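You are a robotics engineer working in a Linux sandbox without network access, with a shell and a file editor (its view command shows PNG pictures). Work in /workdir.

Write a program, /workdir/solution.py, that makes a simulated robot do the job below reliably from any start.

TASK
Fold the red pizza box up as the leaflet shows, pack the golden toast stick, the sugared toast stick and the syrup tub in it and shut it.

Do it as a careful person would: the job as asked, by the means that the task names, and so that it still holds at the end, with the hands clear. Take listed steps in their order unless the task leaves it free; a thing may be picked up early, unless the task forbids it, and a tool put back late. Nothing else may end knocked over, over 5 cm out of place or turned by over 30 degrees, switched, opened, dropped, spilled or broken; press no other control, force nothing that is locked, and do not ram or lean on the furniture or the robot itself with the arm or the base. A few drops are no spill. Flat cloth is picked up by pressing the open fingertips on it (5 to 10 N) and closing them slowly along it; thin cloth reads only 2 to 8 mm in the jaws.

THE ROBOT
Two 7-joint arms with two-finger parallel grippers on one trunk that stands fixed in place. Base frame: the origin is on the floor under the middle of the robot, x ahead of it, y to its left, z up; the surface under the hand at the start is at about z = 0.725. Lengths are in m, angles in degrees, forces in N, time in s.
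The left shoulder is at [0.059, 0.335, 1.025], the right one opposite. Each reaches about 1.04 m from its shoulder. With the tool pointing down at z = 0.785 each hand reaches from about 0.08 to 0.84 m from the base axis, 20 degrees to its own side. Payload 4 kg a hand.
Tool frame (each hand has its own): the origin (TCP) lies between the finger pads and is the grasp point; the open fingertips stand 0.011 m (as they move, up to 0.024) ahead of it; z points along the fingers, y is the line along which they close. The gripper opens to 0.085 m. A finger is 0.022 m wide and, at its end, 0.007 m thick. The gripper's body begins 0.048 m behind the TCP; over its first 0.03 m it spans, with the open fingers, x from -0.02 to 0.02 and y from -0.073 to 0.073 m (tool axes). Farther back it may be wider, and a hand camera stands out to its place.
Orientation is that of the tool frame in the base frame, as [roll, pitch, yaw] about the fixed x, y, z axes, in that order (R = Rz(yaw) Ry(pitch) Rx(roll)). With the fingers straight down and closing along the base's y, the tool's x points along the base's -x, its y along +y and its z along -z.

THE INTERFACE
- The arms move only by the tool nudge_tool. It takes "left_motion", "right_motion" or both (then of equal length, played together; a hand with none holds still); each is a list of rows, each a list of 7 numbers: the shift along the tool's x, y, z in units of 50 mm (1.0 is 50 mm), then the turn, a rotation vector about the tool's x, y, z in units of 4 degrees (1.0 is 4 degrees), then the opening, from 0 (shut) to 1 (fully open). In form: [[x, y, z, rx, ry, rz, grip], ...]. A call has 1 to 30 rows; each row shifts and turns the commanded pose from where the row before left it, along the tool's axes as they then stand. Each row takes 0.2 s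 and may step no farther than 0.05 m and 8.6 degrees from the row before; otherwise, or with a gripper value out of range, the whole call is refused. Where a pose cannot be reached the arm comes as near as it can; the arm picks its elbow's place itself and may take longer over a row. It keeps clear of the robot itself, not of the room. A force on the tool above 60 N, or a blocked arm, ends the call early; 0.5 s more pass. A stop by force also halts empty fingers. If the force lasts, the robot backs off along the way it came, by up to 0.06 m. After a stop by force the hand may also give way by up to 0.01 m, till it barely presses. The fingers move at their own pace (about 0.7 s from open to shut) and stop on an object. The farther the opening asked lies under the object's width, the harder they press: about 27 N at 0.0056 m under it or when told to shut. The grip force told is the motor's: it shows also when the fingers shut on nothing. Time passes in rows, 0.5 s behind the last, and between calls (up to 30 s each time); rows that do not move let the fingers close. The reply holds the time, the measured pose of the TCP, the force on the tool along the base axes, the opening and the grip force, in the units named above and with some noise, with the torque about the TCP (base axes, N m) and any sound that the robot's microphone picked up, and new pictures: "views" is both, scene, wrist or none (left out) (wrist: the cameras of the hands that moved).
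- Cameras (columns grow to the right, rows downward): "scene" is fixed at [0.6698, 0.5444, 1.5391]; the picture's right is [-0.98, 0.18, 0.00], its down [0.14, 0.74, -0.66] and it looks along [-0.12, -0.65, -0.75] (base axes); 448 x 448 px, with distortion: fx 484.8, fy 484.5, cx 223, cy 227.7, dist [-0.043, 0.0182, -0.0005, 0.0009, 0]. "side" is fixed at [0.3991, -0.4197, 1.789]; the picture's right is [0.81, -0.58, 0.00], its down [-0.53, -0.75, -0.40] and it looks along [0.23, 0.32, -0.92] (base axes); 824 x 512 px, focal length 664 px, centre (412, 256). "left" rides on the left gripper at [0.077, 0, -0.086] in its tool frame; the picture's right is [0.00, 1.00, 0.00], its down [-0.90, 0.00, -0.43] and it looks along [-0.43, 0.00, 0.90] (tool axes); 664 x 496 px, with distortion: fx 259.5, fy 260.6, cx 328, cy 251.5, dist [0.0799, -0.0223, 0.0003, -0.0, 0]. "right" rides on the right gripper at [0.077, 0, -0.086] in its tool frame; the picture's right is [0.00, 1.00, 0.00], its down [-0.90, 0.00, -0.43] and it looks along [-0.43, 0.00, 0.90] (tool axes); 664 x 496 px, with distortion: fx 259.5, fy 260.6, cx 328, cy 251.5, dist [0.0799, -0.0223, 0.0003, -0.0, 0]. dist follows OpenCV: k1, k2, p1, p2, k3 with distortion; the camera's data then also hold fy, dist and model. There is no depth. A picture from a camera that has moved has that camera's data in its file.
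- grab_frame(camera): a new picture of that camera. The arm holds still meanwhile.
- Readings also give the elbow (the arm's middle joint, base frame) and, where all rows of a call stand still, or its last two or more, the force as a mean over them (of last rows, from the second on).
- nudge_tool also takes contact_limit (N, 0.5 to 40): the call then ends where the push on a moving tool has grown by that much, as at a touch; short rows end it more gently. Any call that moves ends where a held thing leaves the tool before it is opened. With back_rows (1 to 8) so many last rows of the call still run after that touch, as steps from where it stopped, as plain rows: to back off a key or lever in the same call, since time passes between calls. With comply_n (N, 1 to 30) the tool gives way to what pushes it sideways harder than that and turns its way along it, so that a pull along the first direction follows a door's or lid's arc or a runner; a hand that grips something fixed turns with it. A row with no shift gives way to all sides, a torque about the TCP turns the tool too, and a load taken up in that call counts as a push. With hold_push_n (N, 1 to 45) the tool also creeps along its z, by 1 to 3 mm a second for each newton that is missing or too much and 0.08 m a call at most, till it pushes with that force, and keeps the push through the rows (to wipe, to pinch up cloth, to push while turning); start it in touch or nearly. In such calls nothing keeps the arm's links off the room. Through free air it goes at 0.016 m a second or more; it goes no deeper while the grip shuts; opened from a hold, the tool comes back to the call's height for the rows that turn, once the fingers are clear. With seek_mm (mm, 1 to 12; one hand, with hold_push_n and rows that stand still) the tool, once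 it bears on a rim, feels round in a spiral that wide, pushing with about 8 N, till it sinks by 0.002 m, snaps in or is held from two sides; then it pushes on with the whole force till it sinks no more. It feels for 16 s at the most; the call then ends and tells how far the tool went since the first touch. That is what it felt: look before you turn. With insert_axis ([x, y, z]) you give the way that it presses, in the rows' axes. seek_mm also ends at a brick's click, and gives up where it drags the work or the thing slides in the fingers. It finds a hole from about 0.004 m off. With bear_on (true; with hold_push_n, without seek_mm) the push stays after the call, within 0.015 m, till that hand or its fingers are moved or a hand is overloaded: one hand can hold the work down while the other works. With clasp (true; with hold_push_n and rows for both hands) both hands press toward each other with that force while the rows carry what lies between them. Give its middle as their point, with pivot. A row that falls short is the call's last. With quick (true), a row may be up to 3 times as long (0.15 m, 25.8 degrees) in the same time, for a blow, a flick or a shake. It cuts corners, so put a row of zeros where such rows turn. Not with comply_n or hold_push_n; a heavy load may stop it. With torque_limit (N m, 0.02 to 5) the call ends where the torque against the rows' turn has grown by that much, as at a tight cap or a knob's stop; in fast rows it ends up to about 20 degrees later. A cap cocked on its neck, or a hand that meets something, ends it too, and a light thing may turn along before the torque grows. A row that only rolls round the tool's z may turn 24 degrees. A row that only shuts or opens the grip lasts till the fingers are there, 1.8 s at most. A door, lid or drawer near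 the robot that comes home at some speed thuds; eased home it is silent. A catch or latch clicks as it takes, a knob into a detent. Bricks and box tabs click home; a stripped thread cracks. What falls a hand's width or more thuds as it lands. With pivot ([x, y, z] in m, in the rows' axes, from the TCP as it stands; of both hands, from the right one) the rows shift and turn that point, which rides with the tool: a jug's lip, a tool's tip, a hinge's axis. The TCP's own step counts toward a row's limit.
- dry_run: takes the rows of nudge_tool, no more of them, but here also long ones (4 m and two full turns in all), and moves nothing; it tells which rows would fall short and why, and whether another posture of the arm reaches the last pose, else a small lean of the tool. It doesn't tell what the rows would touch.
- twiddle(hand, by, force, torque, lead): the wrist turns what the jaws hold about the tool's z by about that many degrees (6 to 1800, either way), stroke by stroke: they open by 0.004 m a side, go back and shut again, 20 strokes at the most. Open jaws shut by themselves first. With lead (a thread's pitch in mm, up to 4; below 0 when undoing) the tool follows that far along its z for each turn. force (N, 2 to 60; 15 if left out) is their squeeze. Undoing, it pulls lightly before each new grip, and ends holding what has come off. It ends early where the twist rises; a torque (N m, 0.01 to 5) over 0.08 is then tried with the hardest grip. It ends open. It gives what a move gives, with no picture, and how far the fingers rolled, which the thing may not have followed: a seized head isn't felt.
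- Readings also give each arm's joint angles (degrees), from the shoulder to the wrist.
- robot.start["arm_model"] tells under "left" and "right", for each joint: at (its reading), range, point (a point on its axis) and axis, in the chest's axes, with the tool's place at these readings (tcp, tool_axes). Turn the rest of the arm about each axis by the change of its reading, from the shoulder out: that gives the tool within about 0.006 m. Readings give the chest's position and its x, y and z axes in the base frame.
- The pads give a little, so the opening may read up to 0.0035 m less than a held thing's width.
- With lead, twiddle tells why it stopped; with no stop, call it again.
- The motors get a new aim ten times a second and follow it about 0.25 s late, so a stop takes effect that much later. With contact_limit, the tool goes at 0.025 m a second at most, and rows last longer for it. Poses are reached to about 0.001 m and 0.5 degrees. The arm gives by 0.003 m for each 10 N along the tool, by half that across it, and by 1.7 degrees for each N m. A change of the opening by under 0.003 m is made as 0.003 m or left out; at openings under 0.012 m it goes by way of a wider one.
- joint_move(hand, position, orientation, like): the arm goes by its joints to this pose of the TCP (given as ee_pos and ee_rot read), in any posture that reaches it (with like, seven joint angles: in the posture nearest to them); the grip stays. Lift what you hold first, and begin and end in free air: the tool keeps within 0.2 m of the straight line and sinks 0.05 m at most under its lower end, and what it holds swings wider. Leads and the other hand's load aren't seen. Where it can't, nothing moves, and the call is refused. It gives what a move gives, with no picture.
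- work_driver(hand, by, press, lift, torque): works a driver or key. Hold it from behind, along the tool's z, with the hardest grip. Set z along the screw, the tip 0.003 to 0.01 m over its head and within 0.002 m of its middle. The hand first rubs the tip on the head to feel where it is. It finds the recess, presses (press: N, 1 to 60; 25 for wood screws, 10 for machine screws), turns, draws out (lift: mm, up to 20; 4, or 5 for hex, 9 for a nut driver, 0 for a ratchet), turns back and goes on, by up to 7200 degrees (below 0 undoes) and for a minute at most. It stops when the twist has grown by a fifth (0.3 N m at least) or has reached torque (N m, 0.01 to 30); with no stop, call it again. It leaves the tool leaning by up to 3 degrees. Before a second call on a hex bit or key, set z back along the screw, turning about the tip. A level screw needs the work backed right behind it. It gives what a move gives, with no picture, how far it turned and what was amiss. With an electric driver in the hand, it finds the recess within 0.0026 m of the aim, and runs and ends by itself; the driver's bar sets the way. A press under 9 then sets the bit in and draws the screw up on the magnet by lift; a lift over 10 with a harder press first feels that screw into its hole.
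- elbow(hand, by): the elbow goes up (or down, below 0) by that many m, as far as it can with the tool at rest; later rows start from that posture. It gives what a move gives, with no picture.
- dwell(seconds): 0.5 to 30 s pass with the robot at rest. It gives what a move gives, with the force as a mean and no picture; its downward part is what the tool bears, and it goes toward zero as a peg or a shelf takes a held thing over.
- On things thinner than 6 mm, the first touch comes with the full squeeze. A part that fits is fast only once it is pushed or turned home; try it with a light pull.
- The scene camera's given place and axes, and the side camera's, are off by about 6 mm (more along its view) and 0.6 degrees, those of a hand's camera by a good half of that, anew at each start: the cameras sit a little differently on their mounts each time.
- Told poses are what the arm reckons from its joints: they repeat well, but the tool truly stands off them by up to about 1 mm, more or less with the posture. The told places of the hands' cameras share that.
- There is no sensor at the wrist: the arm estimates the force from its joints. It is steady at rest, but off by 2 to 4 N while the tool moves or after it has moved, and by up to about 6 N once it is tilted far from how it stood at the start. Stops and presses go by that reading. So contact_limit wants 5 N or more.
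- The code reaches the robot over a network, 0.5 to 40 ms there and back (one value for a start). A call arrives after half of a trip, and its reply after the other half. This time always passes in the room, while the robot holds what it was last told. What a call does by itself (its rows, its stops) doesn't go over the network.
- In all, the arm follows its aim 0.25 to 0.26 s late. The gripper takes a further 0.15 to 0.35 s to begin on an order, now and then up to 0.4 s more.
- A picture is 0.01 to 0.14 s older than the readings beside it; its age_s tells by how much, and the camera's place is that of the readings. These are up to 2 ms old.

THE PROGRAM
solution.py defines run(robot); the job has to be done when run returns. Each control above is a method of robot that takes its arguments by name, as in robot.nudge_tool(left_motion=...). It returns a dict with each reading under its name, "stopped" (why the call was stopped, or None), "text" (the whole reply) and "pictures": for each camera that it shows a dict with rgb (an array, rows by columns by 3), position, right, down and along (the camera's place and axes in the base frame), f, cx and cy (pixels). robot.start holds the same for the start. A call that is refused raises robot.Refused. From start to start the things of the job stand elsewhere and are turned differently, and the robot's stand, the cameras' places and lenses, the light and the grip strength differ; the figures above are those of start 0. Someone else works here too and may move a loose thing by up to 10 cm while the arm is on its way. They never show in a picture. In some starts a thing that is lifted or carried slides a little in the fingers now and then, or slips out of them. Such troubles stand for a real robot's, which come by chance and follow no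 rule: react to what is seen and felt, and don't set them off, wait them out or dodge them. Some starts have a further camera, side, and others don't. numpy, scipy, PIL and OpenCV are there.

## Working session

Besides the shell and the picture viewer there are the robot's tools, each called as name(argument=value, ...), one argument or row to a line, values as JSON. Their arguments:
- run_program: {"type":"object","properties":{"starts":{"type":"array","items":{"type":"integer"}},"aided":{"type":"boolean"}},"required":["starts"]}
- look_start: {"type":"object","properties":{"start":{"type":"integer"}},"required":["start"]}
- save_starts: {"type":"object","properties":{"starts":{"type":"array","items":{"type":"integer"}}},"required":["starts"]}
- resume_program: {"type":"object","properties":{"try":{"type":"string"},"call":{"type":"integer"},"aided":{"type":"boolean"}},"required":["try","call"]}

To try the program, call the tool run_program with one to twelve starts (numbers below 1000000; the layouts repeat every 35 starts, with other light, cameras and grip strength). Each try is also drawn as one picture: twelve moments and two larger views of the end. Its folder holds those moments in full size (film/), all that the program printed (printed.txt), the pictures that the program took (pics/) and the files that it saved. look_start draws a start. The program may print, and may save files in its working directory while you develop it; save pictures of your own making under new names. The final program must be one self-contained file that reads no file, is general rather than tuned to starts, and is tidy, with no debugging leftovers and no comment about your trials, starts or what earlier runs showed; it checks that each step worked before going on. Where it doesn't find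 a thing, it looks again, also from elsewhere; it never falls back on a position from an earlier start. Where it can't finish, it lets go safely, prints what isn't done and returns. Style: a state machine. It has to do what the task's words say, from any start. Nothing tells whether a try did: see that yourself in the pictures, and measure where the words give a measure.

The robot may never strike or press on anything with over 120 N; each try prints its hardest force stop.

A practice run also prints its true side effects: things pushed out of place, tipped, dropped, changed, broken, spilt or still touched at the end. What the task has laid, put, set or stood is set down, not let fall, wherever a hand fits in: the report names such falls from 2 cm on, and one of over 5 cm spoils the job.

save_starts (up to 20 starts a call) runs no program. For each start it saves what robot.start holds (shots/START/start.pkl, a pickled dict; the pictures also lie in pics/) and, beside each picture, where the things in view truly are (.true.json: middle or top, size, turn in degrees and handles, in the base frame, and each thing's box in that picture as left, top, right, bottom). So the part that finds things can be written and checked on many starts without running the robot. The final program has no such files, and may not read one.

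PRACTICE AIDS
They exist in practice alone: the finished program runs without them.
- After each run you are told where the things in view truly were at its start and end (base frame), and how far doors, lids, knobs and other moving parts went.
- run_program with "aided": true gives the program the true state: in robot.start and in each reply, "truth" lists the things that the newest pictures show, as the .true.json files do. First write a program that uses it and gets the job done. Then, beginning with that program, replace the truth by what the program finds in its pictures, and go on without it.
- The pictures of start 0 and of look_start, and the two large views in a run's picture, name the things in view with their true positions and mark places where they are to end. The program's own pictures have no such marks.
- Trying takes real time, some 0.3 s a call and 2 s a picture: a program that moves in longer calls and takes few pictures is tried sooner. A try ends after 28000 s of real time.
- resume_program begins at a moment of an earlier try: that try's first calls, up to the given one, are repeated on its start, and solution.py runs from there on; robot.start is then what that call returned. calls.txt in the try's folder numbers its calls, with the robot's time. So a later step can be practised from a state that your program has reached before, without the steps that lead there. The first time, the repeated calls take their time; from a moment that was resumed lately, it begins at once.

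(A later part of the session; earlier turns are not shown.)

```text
truly, parts that move: red pizza box back wall turns from 90 (shut) to 0 (open) degrees: -0 at the start, -1.5 to 90.6 on the way, 87.5 at the end; red pizza box right side turns from 90 (shut) to 0 (open) degrees: -0 at the start, -0 to 145.5 on the way, 89.3 at the end; red pizza box right back ear turns from 90 (shut) to 0 (open) degrees: 0 at the start, -25.7 to 161.3 on the way, 89.4 at the end; red pizza box left side turns from 90 (shut) to 0 (open) degrees: -0 at the start, -0 to 142.6 on the way, 89.6 at the end; red pizza box left back ear turns from 90 (shut) to 0 (open) degrees: 0 at the start, -17.7 to 148.5 on the way, 89.4 at the end; red pizza box front wall turns from 90 (shut) to 0 (open) degrees: -0 at the start, -0.2 to 90.7 on the way, 89.4 at the end; red pizza box lid turns from 90 (shut) to 0 (open) degrees: 0 at the start, -2.6 to 92.4 on the way, 92.4 at the end; red pizza box right front ear turns from 90 (shut) to 0 (open) degrees: -0 at the start, -25.7 to 155.2 on the way, 89.6 at the end
The box is folded, packed and shut.

start 127: the program ran to its end; ended at 752 s after 395 calls; force stops 0; side effects: box stick plain broken; picture: runs/081_start127/film.png
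truly, at the start (base frame, m): red pizza box middle [0.661, -0.177, 0.726], turned 158.0 degrees; golden toast stick middle [0.487, 0.059, 0.743], turned 40.0 degrees; red pizza box inside top [0.661, -0.178, 0.728], turned 158.0 degrees; sugared toast stick middle [0.451, 0.107, 0.743], turned 31.0 degrees; syrup tub middle [0.413, 0.159, 0.747], turned 36.0 degrees; purple straw middle [0.62, 0.35, 0.8], turned 0.0 degrees; serving slate middle [0.448, 0.111, 0.729], turned 36.0 degrees; yellow straw middle [0.67, 0.35, 0.8], turned 0.0 degrees; red pizza box right back ear middle [0.527, -0.238, 0.726], turned to 0.0 degrees (shut 90.0, open 0.0); red pizza box right side middle [0.566, -0.139, 0.726], turned to -0.0 degrees (shut 90.0, open 0.0); green straw middle [0.72, 0.35, 0.8], turned 0.0 degrees; red pizza box back wall middle [0.621, -0.276, 0.726], turned to -0.0 degrees (shut 90.0, open 0.0); red pizza box right lid wing middle [0.497, -0.34, 0.726], turned to 0.0 degrees (shut 90.0, open 0.0); straw holder middle [0.67, 0.35, 0.741], turned 0.0 degrees; purple straw cap middle [0.605, 0.42, 0.735], turned -90.0 degrees; red pizza box lid middle [0.583, -0.371, 0.726], turned to 0.0 degrees (shut 90.0, open 0.0)
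truly, at the end (base frame, m): red pizza box middle [0.514, -0.134, 0.726], turned 178.0 degrees; golden toast stick middle [0.56, -0.136, 0.738], turned 86.0 degrees; red pizza box inside top [0.513, -0.135, 0.728], turned 178.0 degrees; sugared toast stick middle [0.518, -0.133, 0.738], turned 87.0 degrees; syrup tub middle [0.475, -0.132, 0.742], turned 124.0 degrees; red pizza box lid middle [0.513, -0.14, 0.777], turned to 91.9 degrees (shut 90.0, open 0.0); red pizza box right lid wing middle [0.444, -0.135, 0.758], turned to 96.9 degrees (shut 90.0, open 0.0); red pizza box wall top middle [0.516, -0.055, 0.778], turned to 88.2 degrees (shut 90.0, open 0.0); red pizza box right side middle [0.437, -0.131, 0.752], turned to 89.2 degrees (shut 90.0, open 0.0); serving slate middle [0.448, 0.111, 0.729], turned 36.0 degrees; red pizza box right back ear middle [0.463, -0.211, 0.752], turned to 89.5 degrees (shut 90.0, open 0.0); red pizza box lid flap middle [0.516, -0.063, 0.756], turned to 87.9 degrees (shut 90.0, open 0.0); red pizza box right front ear middle [0.468, -0.054, 0.752], turned to 89.6 degrees (shut 90.0, open 0.0); red pizza box back wall middle [0.511, -0.216, 0.752], turned to 88.2 degrees (shut 90.0, open 0.0); red pizza box inner wall middle [0.516, -0.059, 0.753], turned to 91.0 degrees (shut 90.0, open 0.0); red pizza box front wall middle [0.516, -0.052, 0.752], turned to 89.4 degrees (shut 90.0, open 0.0)
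truly, parts that move: red pizza box right back ear turns from 90 (shut) to 0 (open) degrees: 0 at the start, -24.8 to 162.4 on the way, 89.5 at the end; red pizza box right side turns from 90 (shut) to 0 (open) degrees: -0 at the start, -0 to 145.2 on the way, 89.2 at the end; red pizza box back wall turns from 90 (shut) to 0 (open) degrees: -0 at the start, -1.4 to 90.6 on the way, 88.2 at the end; red pizza box right lid wing turns from 90 (shut) to 0 (open) degrees: 0 at the start, 0 to 165.7 on the way, 96.9 at the end; red pizza box lid turns from 90 (shut) to 0 (open) degrees: 0 at the start, -0.3 to 91.9 on the way, 91.9 at the end; red pizza box right front ear turns from 90 (shut) to 0 (open) degrees: -0 at the start, -24.9 to 154.1 on the way, 89.6 at the end; red pizza box left back ear turns from 90 (shut) to 0 (open) degrees: 0 at the start, -13.6 to 148 on the way, 89.5 at the end; red pizza box left side turns from 90 (shut) to 0 (open) degrees: -0 at the start, -0 to 141.1 on the way, 89.5 at the end
The box is folded, packed and shut.

start 128: the program ran to its end; ended at 721 s after 383 calls; force stops 0; side effects: none; picture: runs/081_start128/film.png
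truly, at the start (base frame, m): red pizza box middle [0.622, -0.107, 0.726], turned -143.0 degrees; golden toast stick middle [0.675, 0.185, 0.743], turned 77.0 degrees; red pizza box inside top [0.623, -0.108, 0.728], turned -143.0 degrees; sugared toast stick middle [0.618, 0.202, 0.743], turned 68.0 degrees; syrup tub middle [0.556, 0.22, 0.747], turned 73.0 degrees; red pizza box right front ear middle [0.476, -0.081, 0.726], turned to -0.0 degrees (shut 90.0, open 0.0); purple straw middle [0.67, 0.35, 0.8], turned 0.0 degrees; red pizza box right side middle [0.54, -0.168, 0.726], turned to -0.0 degrees (shut 90.0, open 0.0); red pizza box front wall middle [0.558, -0.021, 0.726], turned to -0.0 degrees (shut 90.0, open 0.0); red pizza box wall top middle [0.541, 0.002, 0.726], turned to -0.0 degrees (shut 90.0, open 0.0); red pizza box inner wall middle [0.524, 0.025, 0.726], turned to 0.0 degrees (shut 90.0, open 0.0); yellow straw middle [0.72, 0.35, 0.8], turned 0.0 degrees; serving slate middle [0.613, 0.203, 0.729], turned 73.0 degrees; red pizza box right back ear middle [0.604, -0.253, 0.726], turned to 0.0 degrees (shut 90.0, open 0.0); purple straw cap middle [0.655, 0.42, 0.735], turned -90.0 degrees; red pizza box left front ear middle [0.64, 0.04, 0.726], turned to -0.0 degrees (shut 90.0, open 0.0)
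truly, at the end (base frame, m): red pizza box middle [0.514, -0.064, 0.726], turned 179.0 degrees; golden toast stick middle [0.562, -0.067, 0.738], turned 88.0 degrees; red pizza box inside top [0.514, -0.065, 0.728], turned 179.0 degrees; sugared toast stick middle [0.518, -0.063, 0.738], turned 89.0 degrees; syrup tub middle [0.474, -0.064, 0.742], turned 162.0 degrees; red pizza box lid middle [0.514, -0.07, 0.778], turned to 90.9 degrees (shut 90.0, open 0.0); red pizza box right lid wing middle [0.444, -0.065, 0.758], turned to 96.0 degrees (shut 90.0, open 0.0); red pizza box wall top middle [0.515, 0.015, 0.778], turned to 88.5 degrees (shut 90.0, open 0.0); red pizza box right side middle [0.437, -0.062, 0.752], turned to 89.2 degrees (shut 90.0, open 0.0); red pizza box right back ear middle [0.464, -0.141, 0.752], turned to 89.5 degrees (shut 90.0, open 0.0); red pizza box lid flap middle [0.515, 0.007, 0.757], turned to 89.0 degrees (shut 90.0, open 0.0); red pizza box right front ear middle [0.467, 0.016, 0.752], turned to 89.6 degrees (shut 90.0, open 0.0); red pizza box back wall middle [0.512, -0.146, 0.752], turned to 88.8 degrees (shut 90.0, open 0.0); red pizza box inner wall middle [0.515, 0.011, 0.752], turned to 90.7 degrees (shut 90.0, open 0.0); red pizza box front wall middle [0.515, 0.018, 0.752], turned to 89.4 degrees (shut 90.0, open 0.0); red pizza box left lid wing middle [0.586, -0.067, 0.758], turned to 90.0 degrees (shut 90.0, open 0.0)
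truly, parts that move: red pizza box right front ear turns from 90 (shut) to 0 (open) degrees: -0 at the start, -27.9 to 151 on the way, 89.6 at the end; red pizza box right side turns from 90 (shut) to 0 (open) degrees: -0 at the start, -0 to 146.7 on the way, 89.2 at the end; red pizza box front wall turns from 90 (shut) to 0 (open) degrees: -0 at the start, -0.2 to 90.5 on the way, 89.4 at the end; red pizza box wall top turns from 90 (shut) to 0 (open) degrees: -0 at the start, -0 to 90.3 on the way, 88.5 at the end; red pizza box inner wall turns from 90 (shut) to 0 (open) degrees: 0 at the start, 0 to 122.7 on the way, 90.7 at the end; red pizza box right back ear turns from 90 (shut) to 0 (open) degrees: 0 at the start, -27.9 to 162.7 on the way, 89.5 at the end; red pizza box left front ear turns from 90 (shut) to 0 (open) degrees: -0 at the start, -11.6 to 151.1 on the way, 89.6 at the end; red pizza box back wall turns from 90 (shut) to 0 (open) degrees: -0 at the start, -1.9 to 90.6 on the way, 88.8 at the end
The box is folded, packed and shut.

start 129: the program ran to its end; ended at 718 s after 383 calls; force stops 0; side effects: none; picture: runs/081_start129/film.png
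truly, at the start (base frame, m): red pizza box middle [0.56, -0.15, 0.726], turned 91.0 degrees; golden toast stick middle [0.433, 0.119, 0.743], turned -69.0 degrees; red pizza box inside top [0.558, -0.15, 0.728], turned 91.0 degrees; sugared toast stick middle [0.491, 0.137, 0.743], turned -78.0 degrees; syrup tub middle [0.553, 0.156, 0.747], turned -73.0 degrees; purple straw middle [0.57, 0.35, 0.8], turned 0.0 degrees; yellow straw middle [0.62, 0.35, 0.8], turned 0.0 degrees; serving slate middle [0.495, 0.138, 0.729], turned -73.0 degrees; green straw middle [0.67, 0.35, 0.8], turned 0.0 degrees; red pizza box left back ear middle [0.455, -0.254, 0.726], turned to 0.0 degrees (shut 90.0, open 0.0); straw holder middle [0.62, 0.35, 0.741], turned 0.0 degrees; red pizza box left side middle [0.562, -0.253, 0.726], turned to -0.0 degrees (shut 90.0, open 0.0); red pizza box back wall middle [0.452, -0.152, 0.726], turned to -0.0 degrees (shut 90.0, open 0.0); purple straw cap middle [0.555, 0.42, 0.735], turned -90.0 degrees; red pizza box left lid wing middle [0.349, -0.246, 0.726], turned to 0.0 degrees (shut 90.0, open 0.0); red pizza box lid middle [0.35, -0.154, 0.726], turned to 0.0 degrees (shut 90.0, open 0.0)
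truly, at the end (base frame, m): red pizza box middle [0.512, -0.062, 0.726], turned 178.0 degrees; golden toast stick middle [0.562, -0.065, 0.738], turned -93.0 degrees; red pizza box inside top [0.512, -0.064, 0.728], turned 178.0 degrees; sugared toast stick middle [0.518, -0.061, 0.738], turned -92.0 degrees; syrup tub middle [0.475, -0.06, 0.742], turned 15.0 degrees; red pizza box lid middle [0.512, -0.069, 0.777], turned to 92.6 degrees (shut 90.0, open 0.0); red pizza box right lid wing middle [0.442, -0.064, 0.758], turned to 95.5 degrees (shut 90.0, open 0.0); red pizza box wall top middle [0.514, 0.016, 0.778], turned to 89.0 degrees (shut 90.0, open 0.0); red pizza box right side middle [0.435, -0.06, 0.752], turned to 89.3 degrees (shut 90.0, open 0.0); purple straw middle [0.57, 0.35, 0.8], turned 0.0 degrees; red pizza box right back ear middle [0.461, -0.139, 0.752], turned to 89.4 degrees (shut 90.0, open 0.0); red pizza box lid flap middle [0.514, 0.008, 0.756], turned to 87.1 degrees (shut 90.0, open 0.0); red pizza box back wall middle [0.509, -0.145, 0.752], turned to 87.5 degrees (shut 90.0, open 0.0); red pizza box right front ear middle [0.467, 0.018, 0.752], turned to 89.6 degrees (shut 90.0, open 0.0); red pizza box inner wall middle [0.514, 0.013, 0.752], turned to 90.2 degrees (shut 90.0, open 0.0); red pizza box front wall middle [0.515, 0.02, 0.752], turned to 89.4 degrees (shut 90.0, open 0.0)
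truly, parts that move: red pizza box left back ear turns from 90 (shut) to 0 (open) degrees: 0 at the start, -19.4 to 148 on the way, 89.4 at the end; red pizza box left side turns from 90 (shut) to 0 (open) degrees: -0 at the start, -0 to 143.3 on the way, 89.3 at the end; red pizza box back wall turns from 90 (shut) to 0 (open) degrees: -0 at the start, -1.3 to 90.5 on the way, 87.5 at the end; red pizza box left lid wing turns from 90 (shut) to 0 (open) degrees: 0 at the start, 0 to 162.4 on the way, 90.7 at the end; red pizza box lid turns from 90 (shut) to 0 (open) degrees: 0 at the start, -1 to 92.6 on the way, 92.6 at the end; red pizza box right back ear turns from 90 (shut) to 0 (open) degrees: 0 at the start, -22 to 160.3 on the way, 89.4 at the end; red pizza box right side turns from 90 (shut) to 0 (open) degrees: -0 at the start, -0 to 144.2 on the way, 89.3 at the end; red pizza box right lid wing turns from 90 (shut) to 0 (open) degrees: 0 at the start, 0 to 164.2 on the way, 95.5 at the end
The box is folded, packed and shut.

start 130: the program ran to its end; ended at 762 s after 405 calls; force stops 0; side effects: none; picture: runs/081_start130/film.png
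truly, at the start (base frame, m): red pizza box middle [0.529, -0.072, 0.726], turned 75.0 degrees; golden toast stick middle [0.835, 0.09, 0.743], turned 86.0 degrees; red pizza box inside top [0.527, -0.072, 0.728], turned 75.0 degrees; sugared toast stick middle [0.776, 0.098, 0.743], turned 77.0 degrees; syrup tub middle [0.712, 0.108, 0.747], turned 82.0 degrees; purple straw middle [0.67, 0.25, 0.8], turned 0.0 degrees; yellow straw middle [0.72, 0.25, 0.8], turned 0.0 degrees; purple straw cap middle [0.655, 0.32, 0.735], turned -90.0 degrees; purple beaker lid middle [0.625, 0.405, 0.735], turned -90.0 degrees; red pizza box left side middle [0.502, -0.171, 0.726], turned to -0.0 degrees (shut 90.0, open 0.0); green straw middle [0.77, 0.25, 0.8], turned 0.0 degrees; straw holder middle [0.72, 0.25, 0.741], turned 0.0 degrees; red pizza box left front ear middle [0.605, -0.199, 0.726], turned to -0.0 degrees (shut 90.0, open 0.0); green straw cap middle [0.72, 0.32, 0.735], turned -90.0 degrees; red pizza box left back ear middle [0.399, -0.142, 0.726], turned to 0.0 degrees (shut 90.0, open 0.0); green beaker lid middle [0.625, 0.5, 0.735], turned -90.0 degrees
truly, at the end (base frame, m): red pizza box middle [0.51, -0.063, 0.726], turned 179.0 degrees; golden toast stick middle [0.559, -0.066, 0.738], turned 88.0 degrees; red pizza box inside top [0.51, -0.065, 0.728], turned 179.0 degrees; sugared toast stick middle [0.514, -0.061, 0.738], turned 89.0 degrees; syrup tub middle [0.472, -0.064, 0.742], turned 169.0 degrees; red pizza box lid middle [0.509, -0.07, 0.778], turned to 91.7 degrees (shut 90.0, open 0.0); red pizza box right lid wing middle [0.44, -0.066, 0.758], turned to 96.1 degrees (shut 90.0, open 0.0); red pizza box wall top middle [0.511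, 0.015, 0.778], turned to 88.7 degrees (shut 90.0, open 0.0); red pizza box right side middle [0.433, -0.062, 0.752], turned to 89.2 degrees (shut 90.0, open 0.0); red pizza box right back ear middle [0.46, -0.141, 0.752], turned to 89.5 degrees (shut 90.0, open 0.0); red pizza box lid flap middle [0.511, 0.007, 0.757], turned to 88.1 degrees (shut 90.0, open 0.0); red pizza box right front ear middle [0.463, 0.016, 0.752], turned to 89.6 degrees (shut 90.0, open 0.0); red pizza box back wall middle [0.508, -0.146, 0.752], turned to 88.1 degrees (shut 90.0, open 0.0); red pizza box inner wall middle [0.511, 0.011, 0.752], turned to 90.5 degrees (shut 90.0, open 0.0); red pizza box front wall middle [0.511, 0.019, 0.752], turned to 89.4 degrees (shut 90.0, open 0.0); red pizza box left lid wing middle [0.581, -0.068, 0.758], turned to 91.0 degrees (shut 90.0, open 0.0)
truly, parts that move: red pizza box left side turns from 90 (shut) to 0 (open) degrees: -0 at the start, -0 to 144.8 on the way, 89.2 at the end; red pizza box left front ear turns from 90 (shut) to 0 (open) degrees: -0 at the start, -23.6 to 152.7 on the way, 89.6 at the end; red pizza box left back ear turns from 90 (shut) to 0 (open) degrees: 0 at the start, -23.6 to 146.6 on the way, 89.5 at the end; red pizza box front wall turns from 90 (shut) to 0 (open) degrees: -0 at the start, -0.2 to 90.6 on the way, 89.4 at the end; red pizza box right back ear turns from 90 (shut) to 0 (open) degrees: 0 at the start, -23.4 to 162.6 on the way, 89.5 at the end; red pizza box right lid wing turns from 90 (shut) to 0 (open) degrees: 0 at the start, 0 to 164.4 on the way, 96.1 at the end; red pizza box back wall turns from 90 (shut) to 0 (open) degrees: -0 at the start, -1.4 to 90.5 on the way, 88.1 at the end;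 red pizza box right side turns from 90 (shut) to 0 (open) degrees: -0 at the start, -0 to 144.7 on the way, 89.2 at the end
pack: the syrup tub is not where it was
The box is folded, packed and shut.

start 131: the program ran to its end; ended at 744 s after 398 calls; force stops 0; side effects: none; picture: runs/081_start131/film.png
truly, at the start (base frame, m): red pizza box middle [0.563, -0.149, 0.726], turned -177.0 degrees; golden toast stick middle [0.529, 0.118, 0.743], turned -84.0 degrees; red pizza box inside top [0.563, -0.151, 0.728], turned -177.0 degrees; sugared toast stick middle [0.589, 0.12, 0.743], turned -93.0 degrees; syrup tub middle [0.654, 0.122, 0.747], turned -88.0 degrees; purple straw middle [0.62, 0.3, 0.8], turned 0.0 degrees; yellow straw middle [0.67, 0.3, 0.8], turned 0.0 degrees; green straw middle [0.72, 0.3, 0.8], turned 0.0 degrees; purple straw cap middle [0.605, 0.37, 0.735], turned -90.0 degrees; straw holder middle [0.67, 0.3, 0.741], turned 0.0 degrees; green straw cap middle [0.67, 0.37, 0.735], turned -90.0 degrees; purple beaker lid middle [0.575, 0.455, 0.735], turned -90.0 degrees; serving slate middle [0.594, 0.12, 0.729], turned -88.0 degrees; yellow straw cap middle [0.735, 0.37, 0.735], turned -90.0 degrees; red pizza box right side middle [0.461, -0.154, 0.726], turned to -0.0 degrees (shut 90.0, open 0.0); red pizza box right back ear middle [0.465, -0.261, 0.726], turned to 0.0 degrees (shut 90.0, open 0.0)
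truly, at the end (base frame, m): red pizza box middle [0.515, -0.072, 0.726], turned 178.0 degrees; golden toast stick middle [0.564, -0.075, 0.738], turned -94.0 degrees; red pizza box inside top [0.515, -0.074, 0.728], turned 178.0 degrees; sugared toast stick middle [0.52, -0.071, 0.738], turned -92.0 degrees; syrup tub middle [0.478, -0.071, 0.742], turned -1.0 degrees; red pizza box lid middle [0.515, -0.078, 0.777], turned to 91.8 degrees (shut 90.0, open 0.0); red pizza box right lid wing middle [0.445, -0.073, 0.757], turned to 95.6 degrees (shut 90.0, open 0.0); red pizza box wall top middle [0.518, 0.006, 0.778], turned to 89.0 degrees (shut 90.0, open 0.0); red pizza box right side middle [0.438, -0.069, 0.752], turned to 89.3 degrees (shut 90.0, open 0.0); red pizza box right back ear middle [0.464, -0.149, 0.752], turned to 89.5 degrees (shut 90.0, open 0.0); red pizza box lid flap middle [0.518, -0.001, 0.755], turned to 88.1 degrees (shut 90.0, open 0.0); red pizza box right front ear middle [0.47, 0.008, 0.752], turned to 89.6 degrees (shut 90.0, open 0.0); red pizza box back wall middle [0.512, -0.154, 0.752], turned to 88.7 degrees (shut 90.0, open 0.0); red pizza box inner wall middle [0.518, 0.002, 0.752], turned to 90.2 degrees (shut 90.0, open 0.0); red pizza box front wall middle [0.518, 0.01, 0.752], turned to 89.4 degrees (shut 90.0, open 0.0); red pizza box left lid wing middle [0.586, -0.078, 0.757], turned to 91.6 degrees (shut 90.0, open 0.0)
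truly, parts that move: red pizza box right side turns from 90 (shut) to 0 (open) degrees: -0 at the start, -0 to 145 on the way, 89.3 at the end; red pizza box right back ear turns from 90 (shut) to 0 (open) degrees: 0 at the start, -24.2 to 160.6 on the way, 89.5 at the end; red pizza box back wall turns from 90 (shut) to 0 (open) degrees: -0 at the start, -1.6 to 90.6 on the way, 88.7 at the end; red pizza box right front ear turns from 90 (shut) to 0 (open) degrees: -0 at the start, -24.2 to 156.8 on the way, 89.6 at the end; red pizza box front wall turns from 90 (shut) to 0 (open) degrees: -0 at the start, -0.2 to 90.6 on the way, 89.4 at the end; red pizza box right lid wing turns from 90 (shut) to 0 (open) degrees: 0 at the start, 0 to 163.5 on the way, 95.6 at the end; red pizza box lid turns from 90 (shut) to 0 (open) degrees: 0 at the start, -1.6 to 91.8 on the way, 91.8 at the end; red pizza box left side turns from 90 (shut) to 0 (open) degrees: -0 at the start, -0 to 142.8 on the way, 89.7 at the end
pack: stopped in row 5 (left hand): the held thing left the tool; the commanded pose is now the measured one
The box is folded, packed and shut.

start 132: the program ran to its end; ended at 725 s after 385 calls; force stops 0; side effects: none; picture: runs/081_start132/film.png
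truly, at the start (base frame, m): red pizza box middle [0.562, -0.105, 0.726], turned 77.0 degrees; golden toast stick middle [0.661, 0.204, 0.743], turned 109.0 degrees; red pizza box inside top [0.561, -0.105, 0.728], turned 77.0 degrees; sugared toast stick middle [0.603, 0.189, 0.743], turned 100.0 degrees; syrup tub middle [0.54, 0.172, 0.747], turned 105.0 degrees; purple straw middle [0.57, 0.35, 0.8], turned 0.0 degrees; red pizza box left side middle [0.54, -0.205, 0.726], turned to -0.0 degrees (shut 90.0, open 0.0); yellow straw middle [0.62, 0.35, 0.8], turned 0.0 degrees; red pizza box left back ear middle [0.435, -0.181, 0.726], turned to 0.0 degrees (shut 90.0, open 0.0); red pizza box back wall middle [0.458, -0.082, 0.726], turned to -0.0 degrees (shut 90.0, open 0.0); red pizza box left front ear middle [0.644, -0.229, 0.726], turned to -0.0 degrees (shut 90.0, open 0.0); green straw middle [0.67, 0.35, 0.8], turned 0.0 degrees; red pizza box front wall middle [0.667, -0.129, 0.726], turned to -0.0 degrees (shut 90.0, open 0.0); red pizza box right side middle [0.585, -0.006, 0.726], turned to -0.0 degrees (shut 90.0, open 0.0); red pizza box wall top middle [0.695, -0.136, 0.726], turned to -0.0 degrees (shut 90.0, open 0.0); red pizza box left lid wing middle [0.335, -0.148, 0.726], turned to 0.0 degrees (shut 90.0, open 0.0)
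truly, at the end (base frame, m): red pizza box middle [0.511, -0.064, 0.726], turned 179.0 degrees; golden toast stick middle [0.559, -0.067, 0.738], turned 88.0 degrees; red pizza box inside top [0.511, -0.066, 0.728], turned 179.0 degrees; sugared toast stick middle [0.515, -0.064, 0.738], turned 89.0 degrees; syrup tub middle [0.473, -0.065, 0.742], turned -166.0 degrees; red pizza box lid middle [0.511, -0.071, 0.778], turned to 91.3 degrees (shut 90.0, open 0.0); red pizza box right lid wing middle [0.441, -0.066, 0.758], turned to 96.2 degrees (shut 90.0, open 0.0); red pizza box wall top middle [0.512, 0.014, 0.778], turned to 88.9 degrees (shut 90.0, open 0.0); red pizza box right side middle [0.434, -0.063, 0.752], turned to 89.2 degrees (shut 90.0, open 0.0); purple straw middle [0.57, 0.35, 0.8], turned 0.0 degrees; red pizza box right back ear middle [0.461, -0.142, 0.752], turned to 89.5 degrees (shut 90.0, open 0.0); red pizza box lid flap middle [0.512, 0.006, 0.757], turned to 88.5 degrees (shut 90.0, open 0.0); red pizza box right front ear middle [0.464, 0.015, 0.752], turned to 89.6 degrees (shut 90.0, open 0.0); red pizza box back wall middle [0.509, -0.147, 0.752], turned to 88.4 degrees (shut 90.0, open 0.0); red pizza box inner wall middle [0.512, 0.01, 0.752], turned to 90.3 degrees (shut 90.0, open 0.0); red pizza box front wall middle [0.512, 0.018, 0.752], turned to 89.4 degrees (shut 90.0, open 0.0)
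truly, parts that move: red pizza box left side turns from 90 (shut) to 0 (open) degrees: -0 at the start, -0 to 145 on the way, 89.4 at the end; red pizza box left back ear turns from 90 (shut) to 0 (open) degrees: 0 at the start, -24.3 to 148.5 on the way, 89.5 at the end; red pizza box back wall turns from 90 (shut) to 0 (open) degrees: -0 at the start, -1.5 to 90.5 on the way, 88.4 at the end; red pizza box left front ear turns from 90 (shut) to 0 (open) degrees: -0 at the start, -24.3 to 150.7 on the way, 89.6 at the end; red pizza box front wall turns from 90 (shut) to 0 (open) degrees: -0 at the start, -0 to 90.6 on the way, 89.4 at the end; red pizza box right side turns from 90 (shut) to 0 (open) degrees: -0 at the start, -0 to 144.8 on the way, 89.2 at the end; red pizza box wall top turns from 90 (shut) to 0 (open) degrees: -0 at the start, -0.1 to 90.8 on the way, 88.9 at the end; red pizza box left lid wing turns from 90 (shut) to 0 (open) degrees: 0 at the start, 0 to 163.4 on the way, 91.2 at the end
The box is folded, packed and shut.

start 133: the program ran to its end; ended at 596 s after 295 calls; force stops 0; side effects: none; picture: runs/081_start133/film.png
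truly, at the start (base frame, m): red pizza box middle [0.7, -0.317, 0.726], turned 175.0 degrees; golden toast stick middle [0.585, 0.035, 0.743], turned 1.0 degrees; red pizza box inside top [0.7, -0.318, 0.728], turned 175.0 degrees; sugared toast stick middle [0.588, 0.095, 0.743], turned -8.0 degrees; syrup tub middle [0.591, 0.16, 0.747], turned -3.0 degrees; red pizza box right side middle [0.598, -0.307, 0.726], turned to -0.0 degrees (shut 90.0, open 0.0); serving slate middle [0.588, 0.1, 0.729], turned -3.0 degrees; red pizza box right back ear middle [0.589, -0.414, 0.726], turned to 0.0 degrees (shut 90.0, open 0.0); purple straw middle [0.72, 0.2, 0.8], turned 0.0 degrees; red pizza box right front ear middle [0.608, -0.2, 0.726], turned to -0.0 degrees (shut 90.0, open 0.0); red pizza box back wall middle [0.691, -0.423, 0.726], turned to -0.0 degrees (shut 90.0, open 0.0); red pizza box right lid wing middle [0.59, -0.52, 0.726], turned to 0.0 degrees (shut 90.0, open 0.0); yellow straw middle [0.77, 0.2, 0.8], turned 0.0 degrees; purple straw cap middle [0.705, 0.27, 0.735], turned -90.0 degrees; red pizza box front wall middle [0.71, -0.21, 0.726], turned to -0.0 degrees (shut 90.0, open 0.0); red pizza box lid middle [0.681, -0.525, 0.726], turned to 0.0 degrees (shut 90.0, open 0.0)
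truly, at the end (base frame, m): red pizza box middle [0.7, -0.317, 0.726], turned 175.0 degrees; golden toast stick middle [0.585, 0.035, 0.743], turned 1.0 degrees; red pizza box inside top [0.7, -0.318, 0.728], turned 175.0 degrees; sugared toast stick middle [0.588, 0.095, 0.743], turned -8.0 degrees; syrup tub middle [0.591, 0.16, 0.747], turned -3.0 degrees; red pizza box right front ear middle [0.608, -0.2, 0.726], turned to -0.0 degrees (shut 90.0, open 0.0); serving slate middle [0.588, 0.1, 0.729], turned -3.0 degrees; red pizza box right side middle [0.598, -0.307, 0.726], turned to -0.0 degrees (shut 90.0, open 0.0); purple straw middle [0.72, 0.2, 0.8], turned 0.0 degrees; red pizza box right back ear middle [0.589, -0.414, 0.726], turned to 0.0 degrees (shut 90.0, open 0.0); purple straw cap middle [0.705, 0.27, 0.735], turned -90.0 degrees; purple beaker lid middle [0.675, 0.355, 0.735], turned -90.0 degrees; yellow straw middle [0.77, 0.2, 0.8], turned 0.0 degrees; red pizza box front wall middle [0.71, -0.21, 0.726], turned to -0.0 degrees (shut 90.0, open 0.0); red pizza box wall top middle [0.712, -0.181, 0.726], turned to -0.0 degrees (shut 90.0, open 0.0); red pizza box inner wall middle [0.715, -0.153, 0.726], turned to 0.0 degrees (shut 90.0, open 0.0)
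truly, parts that move: red pizza box right side turns from 90 (shut) to 0 (open) degrees: -0 at the start, -0 to -0 on the way, -0 at the end; red pizza box right back ear turns from 90 (shut) to 0 (open) degrees: 0 at the start, 0 to 0 on the way, 0 at the end; red pizza box right front ear turns from 90 (shut) to 0 (open) degrees: -0 at the start, -0 to -0 on the way, -0 at the end; red pizza box back wall turns from 90 (shut) to 0 (open) degrees: -0 at the start, -0 to -0 on the way, -0 at the end; red pizza box right lid wing turns from 90 (shut) to 0 (open) degrees: 0 at the start, 0 to 0 on the way, 0 at the end; red pizza box front wall turns from 90 (shut) to 0 (open) degrees: -0 at the start, -0 to -0 on the way, -0 at the end; red pizza box lid turns from 90 (shut) to 0 (open) degrees: 0 at the start, 0 to 0 on the way, 0 at the end; red pizza box wall top turns from 90 (shut) to 0 (open) degrees: -0 at the start, -0 to -0 on the way, -0 at the end
calibrate: a pose is out of reach
calibrate: a pose is out of reach
calibrate: a pose is out of reach
calibrate: a pose is out of reach
calibrate: a pose is out of reach
calibrate: a pose is out of reach
calibrate: a pose is out of reach
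calibrate: a pose is out of reach
calibrate: a pose is out of reach
calibrate: a pose is out of reach
calibrate: a pose is out of reach
calibrate: a pose is out of reach
calibrate: a pose is out of reach
Stopped: getting past snags failed 12 times. Not done: folding the box, packing the golden toast stick, packing the sugared toast stick, packing the syrup tub, shutting the box.

start 134: the program ran to its end; ended at 755 s after 414 calls; force stops 0; side effects: box stick sugared broken; picture: runs/081_start134/film.png
truly, at the start (base frame, m): red pizza box middle [0.573, -0.261, 0.726], turned 118.0 degrees; golden toast stick middle [0.65, 0.071, 0.743], turned 70.0 degrees; red pizza box inside top [0.571, -0.262, 0.728], turned 118.0 degrees; sugared toast stick middle [0.596, 0.096, 0.743], turned 61.0 degrees; syrup tub middle [0.536, 0.123, 0.747], turned 66.0 degrees; purple straw middle [0.57, 0.25, 0.8], turned 0.0 degrees; yellow straw middle [0.62, 0.25, 0.8], turned 0.0 degrees; green straw middle [0.67, 0.25, 0.8], turned 0.0 degrees; red pizza box back wall middle [0.478, -0.311, 0.726], turned to -0.0 degrees (shut 90.0, open 0.0); red pizza box right back ear middle [0.431, -0.221, 0.726], turned to 0.0 degrees (shut 90.0, open 0.0); straw holder middle [0.62, 0.25, 0.741], turned 0.0 degrees; red pizza box right side middle [0.525, -0.171, 0.726], turned to -0.0 degrees (shut 90.0, open 0.0); purple straw cap middle [0.555, 0.32, 0.735], turned -90.0 degrees; serving slate middle [0.591, 0.098, 0.729], turned 66.0 degrees; red pizza box lid middle [0.388, -0.359, 0.726], turned to 0.0 degrees (shut 90.0, open 0.0); red pizza box right lid wing middle [0.342, -0.28, 0.726], turned to 0.0 degrees (shut 90.0, open 0.0)
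truly, at the end (base frame, m): red pizza box middle [0.515, -0.073, 0.726], turned 178.0 degrees; golden toast stick middle [0.562, -0.076, 0.738], turned 87.0 degrees; red pizza box inside top [0.515, -0.074, 0.728], turned 178.0 degrees; sugared toast stick middle [0.519, -0.071, 0.738], turned 88.0 degrees; syrup tub middle [0.477, -0.072, 0.742], turned 154.0 degrees; red pizza box lid middle [0.515, -0.08, 0.778], turned to 92.0 degrees (shut 90.0, open 0.0); purple straw middle [0.57, 0.25, 0.8], turned 0.0 degrees; red pizza box right lid wing middle [0.446, -0.074, 0.759], turned to 96.8 degrees (shut 90.0, open 0.0); red pizza box wall top middle [0.518, 0.006, 0.778], turned to 87.9 degrees (shut 90.0, open 0.0); red pizza box right side middle [0.439, -0.07, 0.752], turned to 89.2 degrees (shut 90.0, open 0.0); red pizza box right back ear middle [0.465, -0.15, 0.752], turned to 89.4 degrees (shut 90.0, open 0.0); red pizza box lid flap middle [0.518, -0.003, 0.758], turned to 87.6 degrees (shut 90.0, open 0.0); red pizza box back wall middle [0.513, -0.155, 0.752], turned to 87.5 degrees (shut 90.0, open 0.0); red pizza box right front ear middle [0.47, 0.007, 0.752], turned to 89.6 degrees (shut 90.0, open 0.0); yellow straw middle [0.62, 0.25, 0.8], turned 0.0 degrees; red pizza box inner wall middle [0.518, 0.002, 0.753], turned to 91.3 degrees (shut 90.0, open 0.0)
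truly, parts that move: red pizza box back wall turns from 90 (shut) to 0 (open) degrees: -0 at the start, -1.2 to 90.5 on the way, 87.5 at the end; red pizza box right back ear turns from 90 (shut) to 0 (open) degrees: 0 at the start, -25 to 156.1 on the way, 89.4 at the end; red pizza box right side turns from 90 (shut) to 0 (open) degrees: -0 at the start, -0 to 145.3 on the way, 89.2 at the end; red pizza box lid turns from 90 (shut) to 0 (open) degrees: 0 at the start, -1.8 to 92 on the way, 92 at the end; red pizza box right lid wing turns from 90 (shut) to 0 (open) degrees: 0 at the start, 0 to 165.7 on the way, 96.8 at the end; red pizza box left back ear turns from 90 (shut) to 0 (open) degrees: 0 at the start, -14.7 to 152.3 on the way, 89.4 at the end; red pizza box left side turns from 90 (shut) to 0 (open) degrees: -0 at the start, -0 to 141.7 on the way, 89.3 at the end; red pizza box left lid wing turns from 90 (shut) to 0 (open) degrees: 0 at the start, 0 to 162.9 on the way, 90.9 at the end
pack: stopped in row 10 (left hand): the force on the tool changed by as much as was asked; the commanded pose now lies on the row's line, as far along as the tool got
The box is folded, packed and shut.

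start 143: the program ran to its end; ended at 763 s after 401 calls; force stops 0; side effects: none; picture: runs/081_start143/film.png
truly, at the start (base frame, m): red pizza box middle [0.534, -0.013, 0.726], turned 68.0 degrees; golden toast stick middle [0.702, 0.221, 0.743], turned 107.0 degrees; red pizza box inside top [0.533, -0.013, 0.728], turned 68.0 degrees; sugared toast stick middle [0.644, 0.208, 0.743], turned 98.0 degrees; syrup tub middle [0.58, 0.194, 0.747], turned 103.0 degrees; purple straw middle [0.62, 0.35, 0.8], turned 0.0 degrees; yellow straw middle [0.67, 0.35, 0.8], turned 0.0 degrees; red pizza box left side middle [0.497, -0.108, 0.726], turned to -0.0 degrees (shut 90.0, open 0.0); red pizza box left front ear middle [0.597, -0.148, 0.726], turned to -0.0 degrees (shut 90.0, open 0.0); red pizza box front wall middle [0.634, -0.053, 0.726], turned to -0.0 degrees (shut 90.0, open 0.0); purple straw cap middle [0.605, 0.42, 0.735], turned -90.0 degrees; green straw middle [0.72, 0.35, 0.8], turned 0.0 degrees; red pizza box wall top middle [0.661, -0.064, 0.726], turned to -0.0 degrees (shut 90.0, open 0.0); red pizza box left back ear middle [0.397, -0.069, 0.726], turned to 0.0 degrees (shut 90.0, open 0.0); red pizza box back wall middle [0.435, 0.026, 0.726], turned to -0.0 degrees (shut 90.0, open 0.0); red pizza box inner wall middle [0.687, -0.074, 0.726], turned to -0.0 degrees (shut 90.0, open 0.0)
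truly, at the end (base frame, m): red pizza box middle [0.51, -0.062, 0.726], turned 178.0 degrees; golden toast stick middle [0.559, -0.065, 0.738], turned 87.0 degrees; red pizza box inside top [0.51, -0.064, 0.728], turned 178.0 degrees; sugared toast stick middle [0.516, -0.061, 0.738], turned 88.0 degrees; syrup tub middle [0.474, -0.063, 0.742], turned -169.0 degrees; red pizza box lid middle [0.51, -0.069, 0.778], turned to 92.3 degrees (shut 90.0, open 0.0); red pizza box right lid wing middle [0.441, -0.063, 0.758], turned to 96.6 degrees (shut 90.0, open 0.0); red pizza box wall top middle [0.513, 0.017, 0.778], turned to 88.8 degrees (shut 90.0, open 0.0); red pizza box right side middle [0.434, -0.059, 0.752], turned to 89.2 degrees (shut 90.0, open 0.0); red pizza box right back ear middle [0.459, -0.139, 0.752], turned to 89.4 degrees (shut 90.0, open 0.0); red pizza box lid flap middle [0.513, 0.008, 0.757], turned to 87.4 degrees (shut 90.0, open 0.0); red pizza box back wall middle [0.507, -0.145, 0.752], turned to 87.5 degrees (shut 90.0, open 0.0); red pizza box right front ear middle [0.466, 0.018, 0.752], turned to 89.6 degrees (shut 90.0, open 0.0); red pizza box inner wall middle [0.513, 0.013, 0.752], turned to 90.4 degrees (shut 90.0, open 0.0); red pizza box front wall middle [0.513, 0.02, 0.752], turned to 89.4 degrees (shut 90.0, open 0.0); red pizza box left lid wing middle [0.582, -0.068, 0.758], turned to 90.9 degrees (shut 90.0, open 0.0)
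truly, parts that move: red pizza box left side turns from 90 (shut) to 0 (open) degrees: -0 at the start, -0 to 144.8 on the way, 89.3 at the end; red pizza box left front ear turns from 90 (shut) to 0 (open) degrees: -0 at the start, -23.8 to 150.8 on the way, 89.6 at the end; red pizza box front wall turns from 90 (shut) to 0 (open) degrees: -0 at the start, -0.2 to 90.6 on the way, 89.4 at the end; red pizza box wall top turns from 90 (shut) to 0 (open) degrees: -0 at the start, -0.1 to 90.7 on the way, 88.8 at the end; red pizza box left back ear turns from 90 (shut) to 0 (open) degrees: 0 at the start, -23.8 to 148.1 on the way, 89.4 at the end; red pizza box back wall turns from 90 (shut) to 0 (open) degrees: -0 at the start, -1.6 to 90.6 on the way, 87.5 at the end; red pizza box inner wall turns from 90 (shut) to 0 (open) degrees: -0 at the start, -0 to 123.4 on the way, 90.4 at the end; red pizza box right back ear turns from 90 (shut) to 0 (open) degrees: 0 at the start, -19.5 to 162.2 on the way, 89.4 at the end
The box is folded, packed and shut.
```

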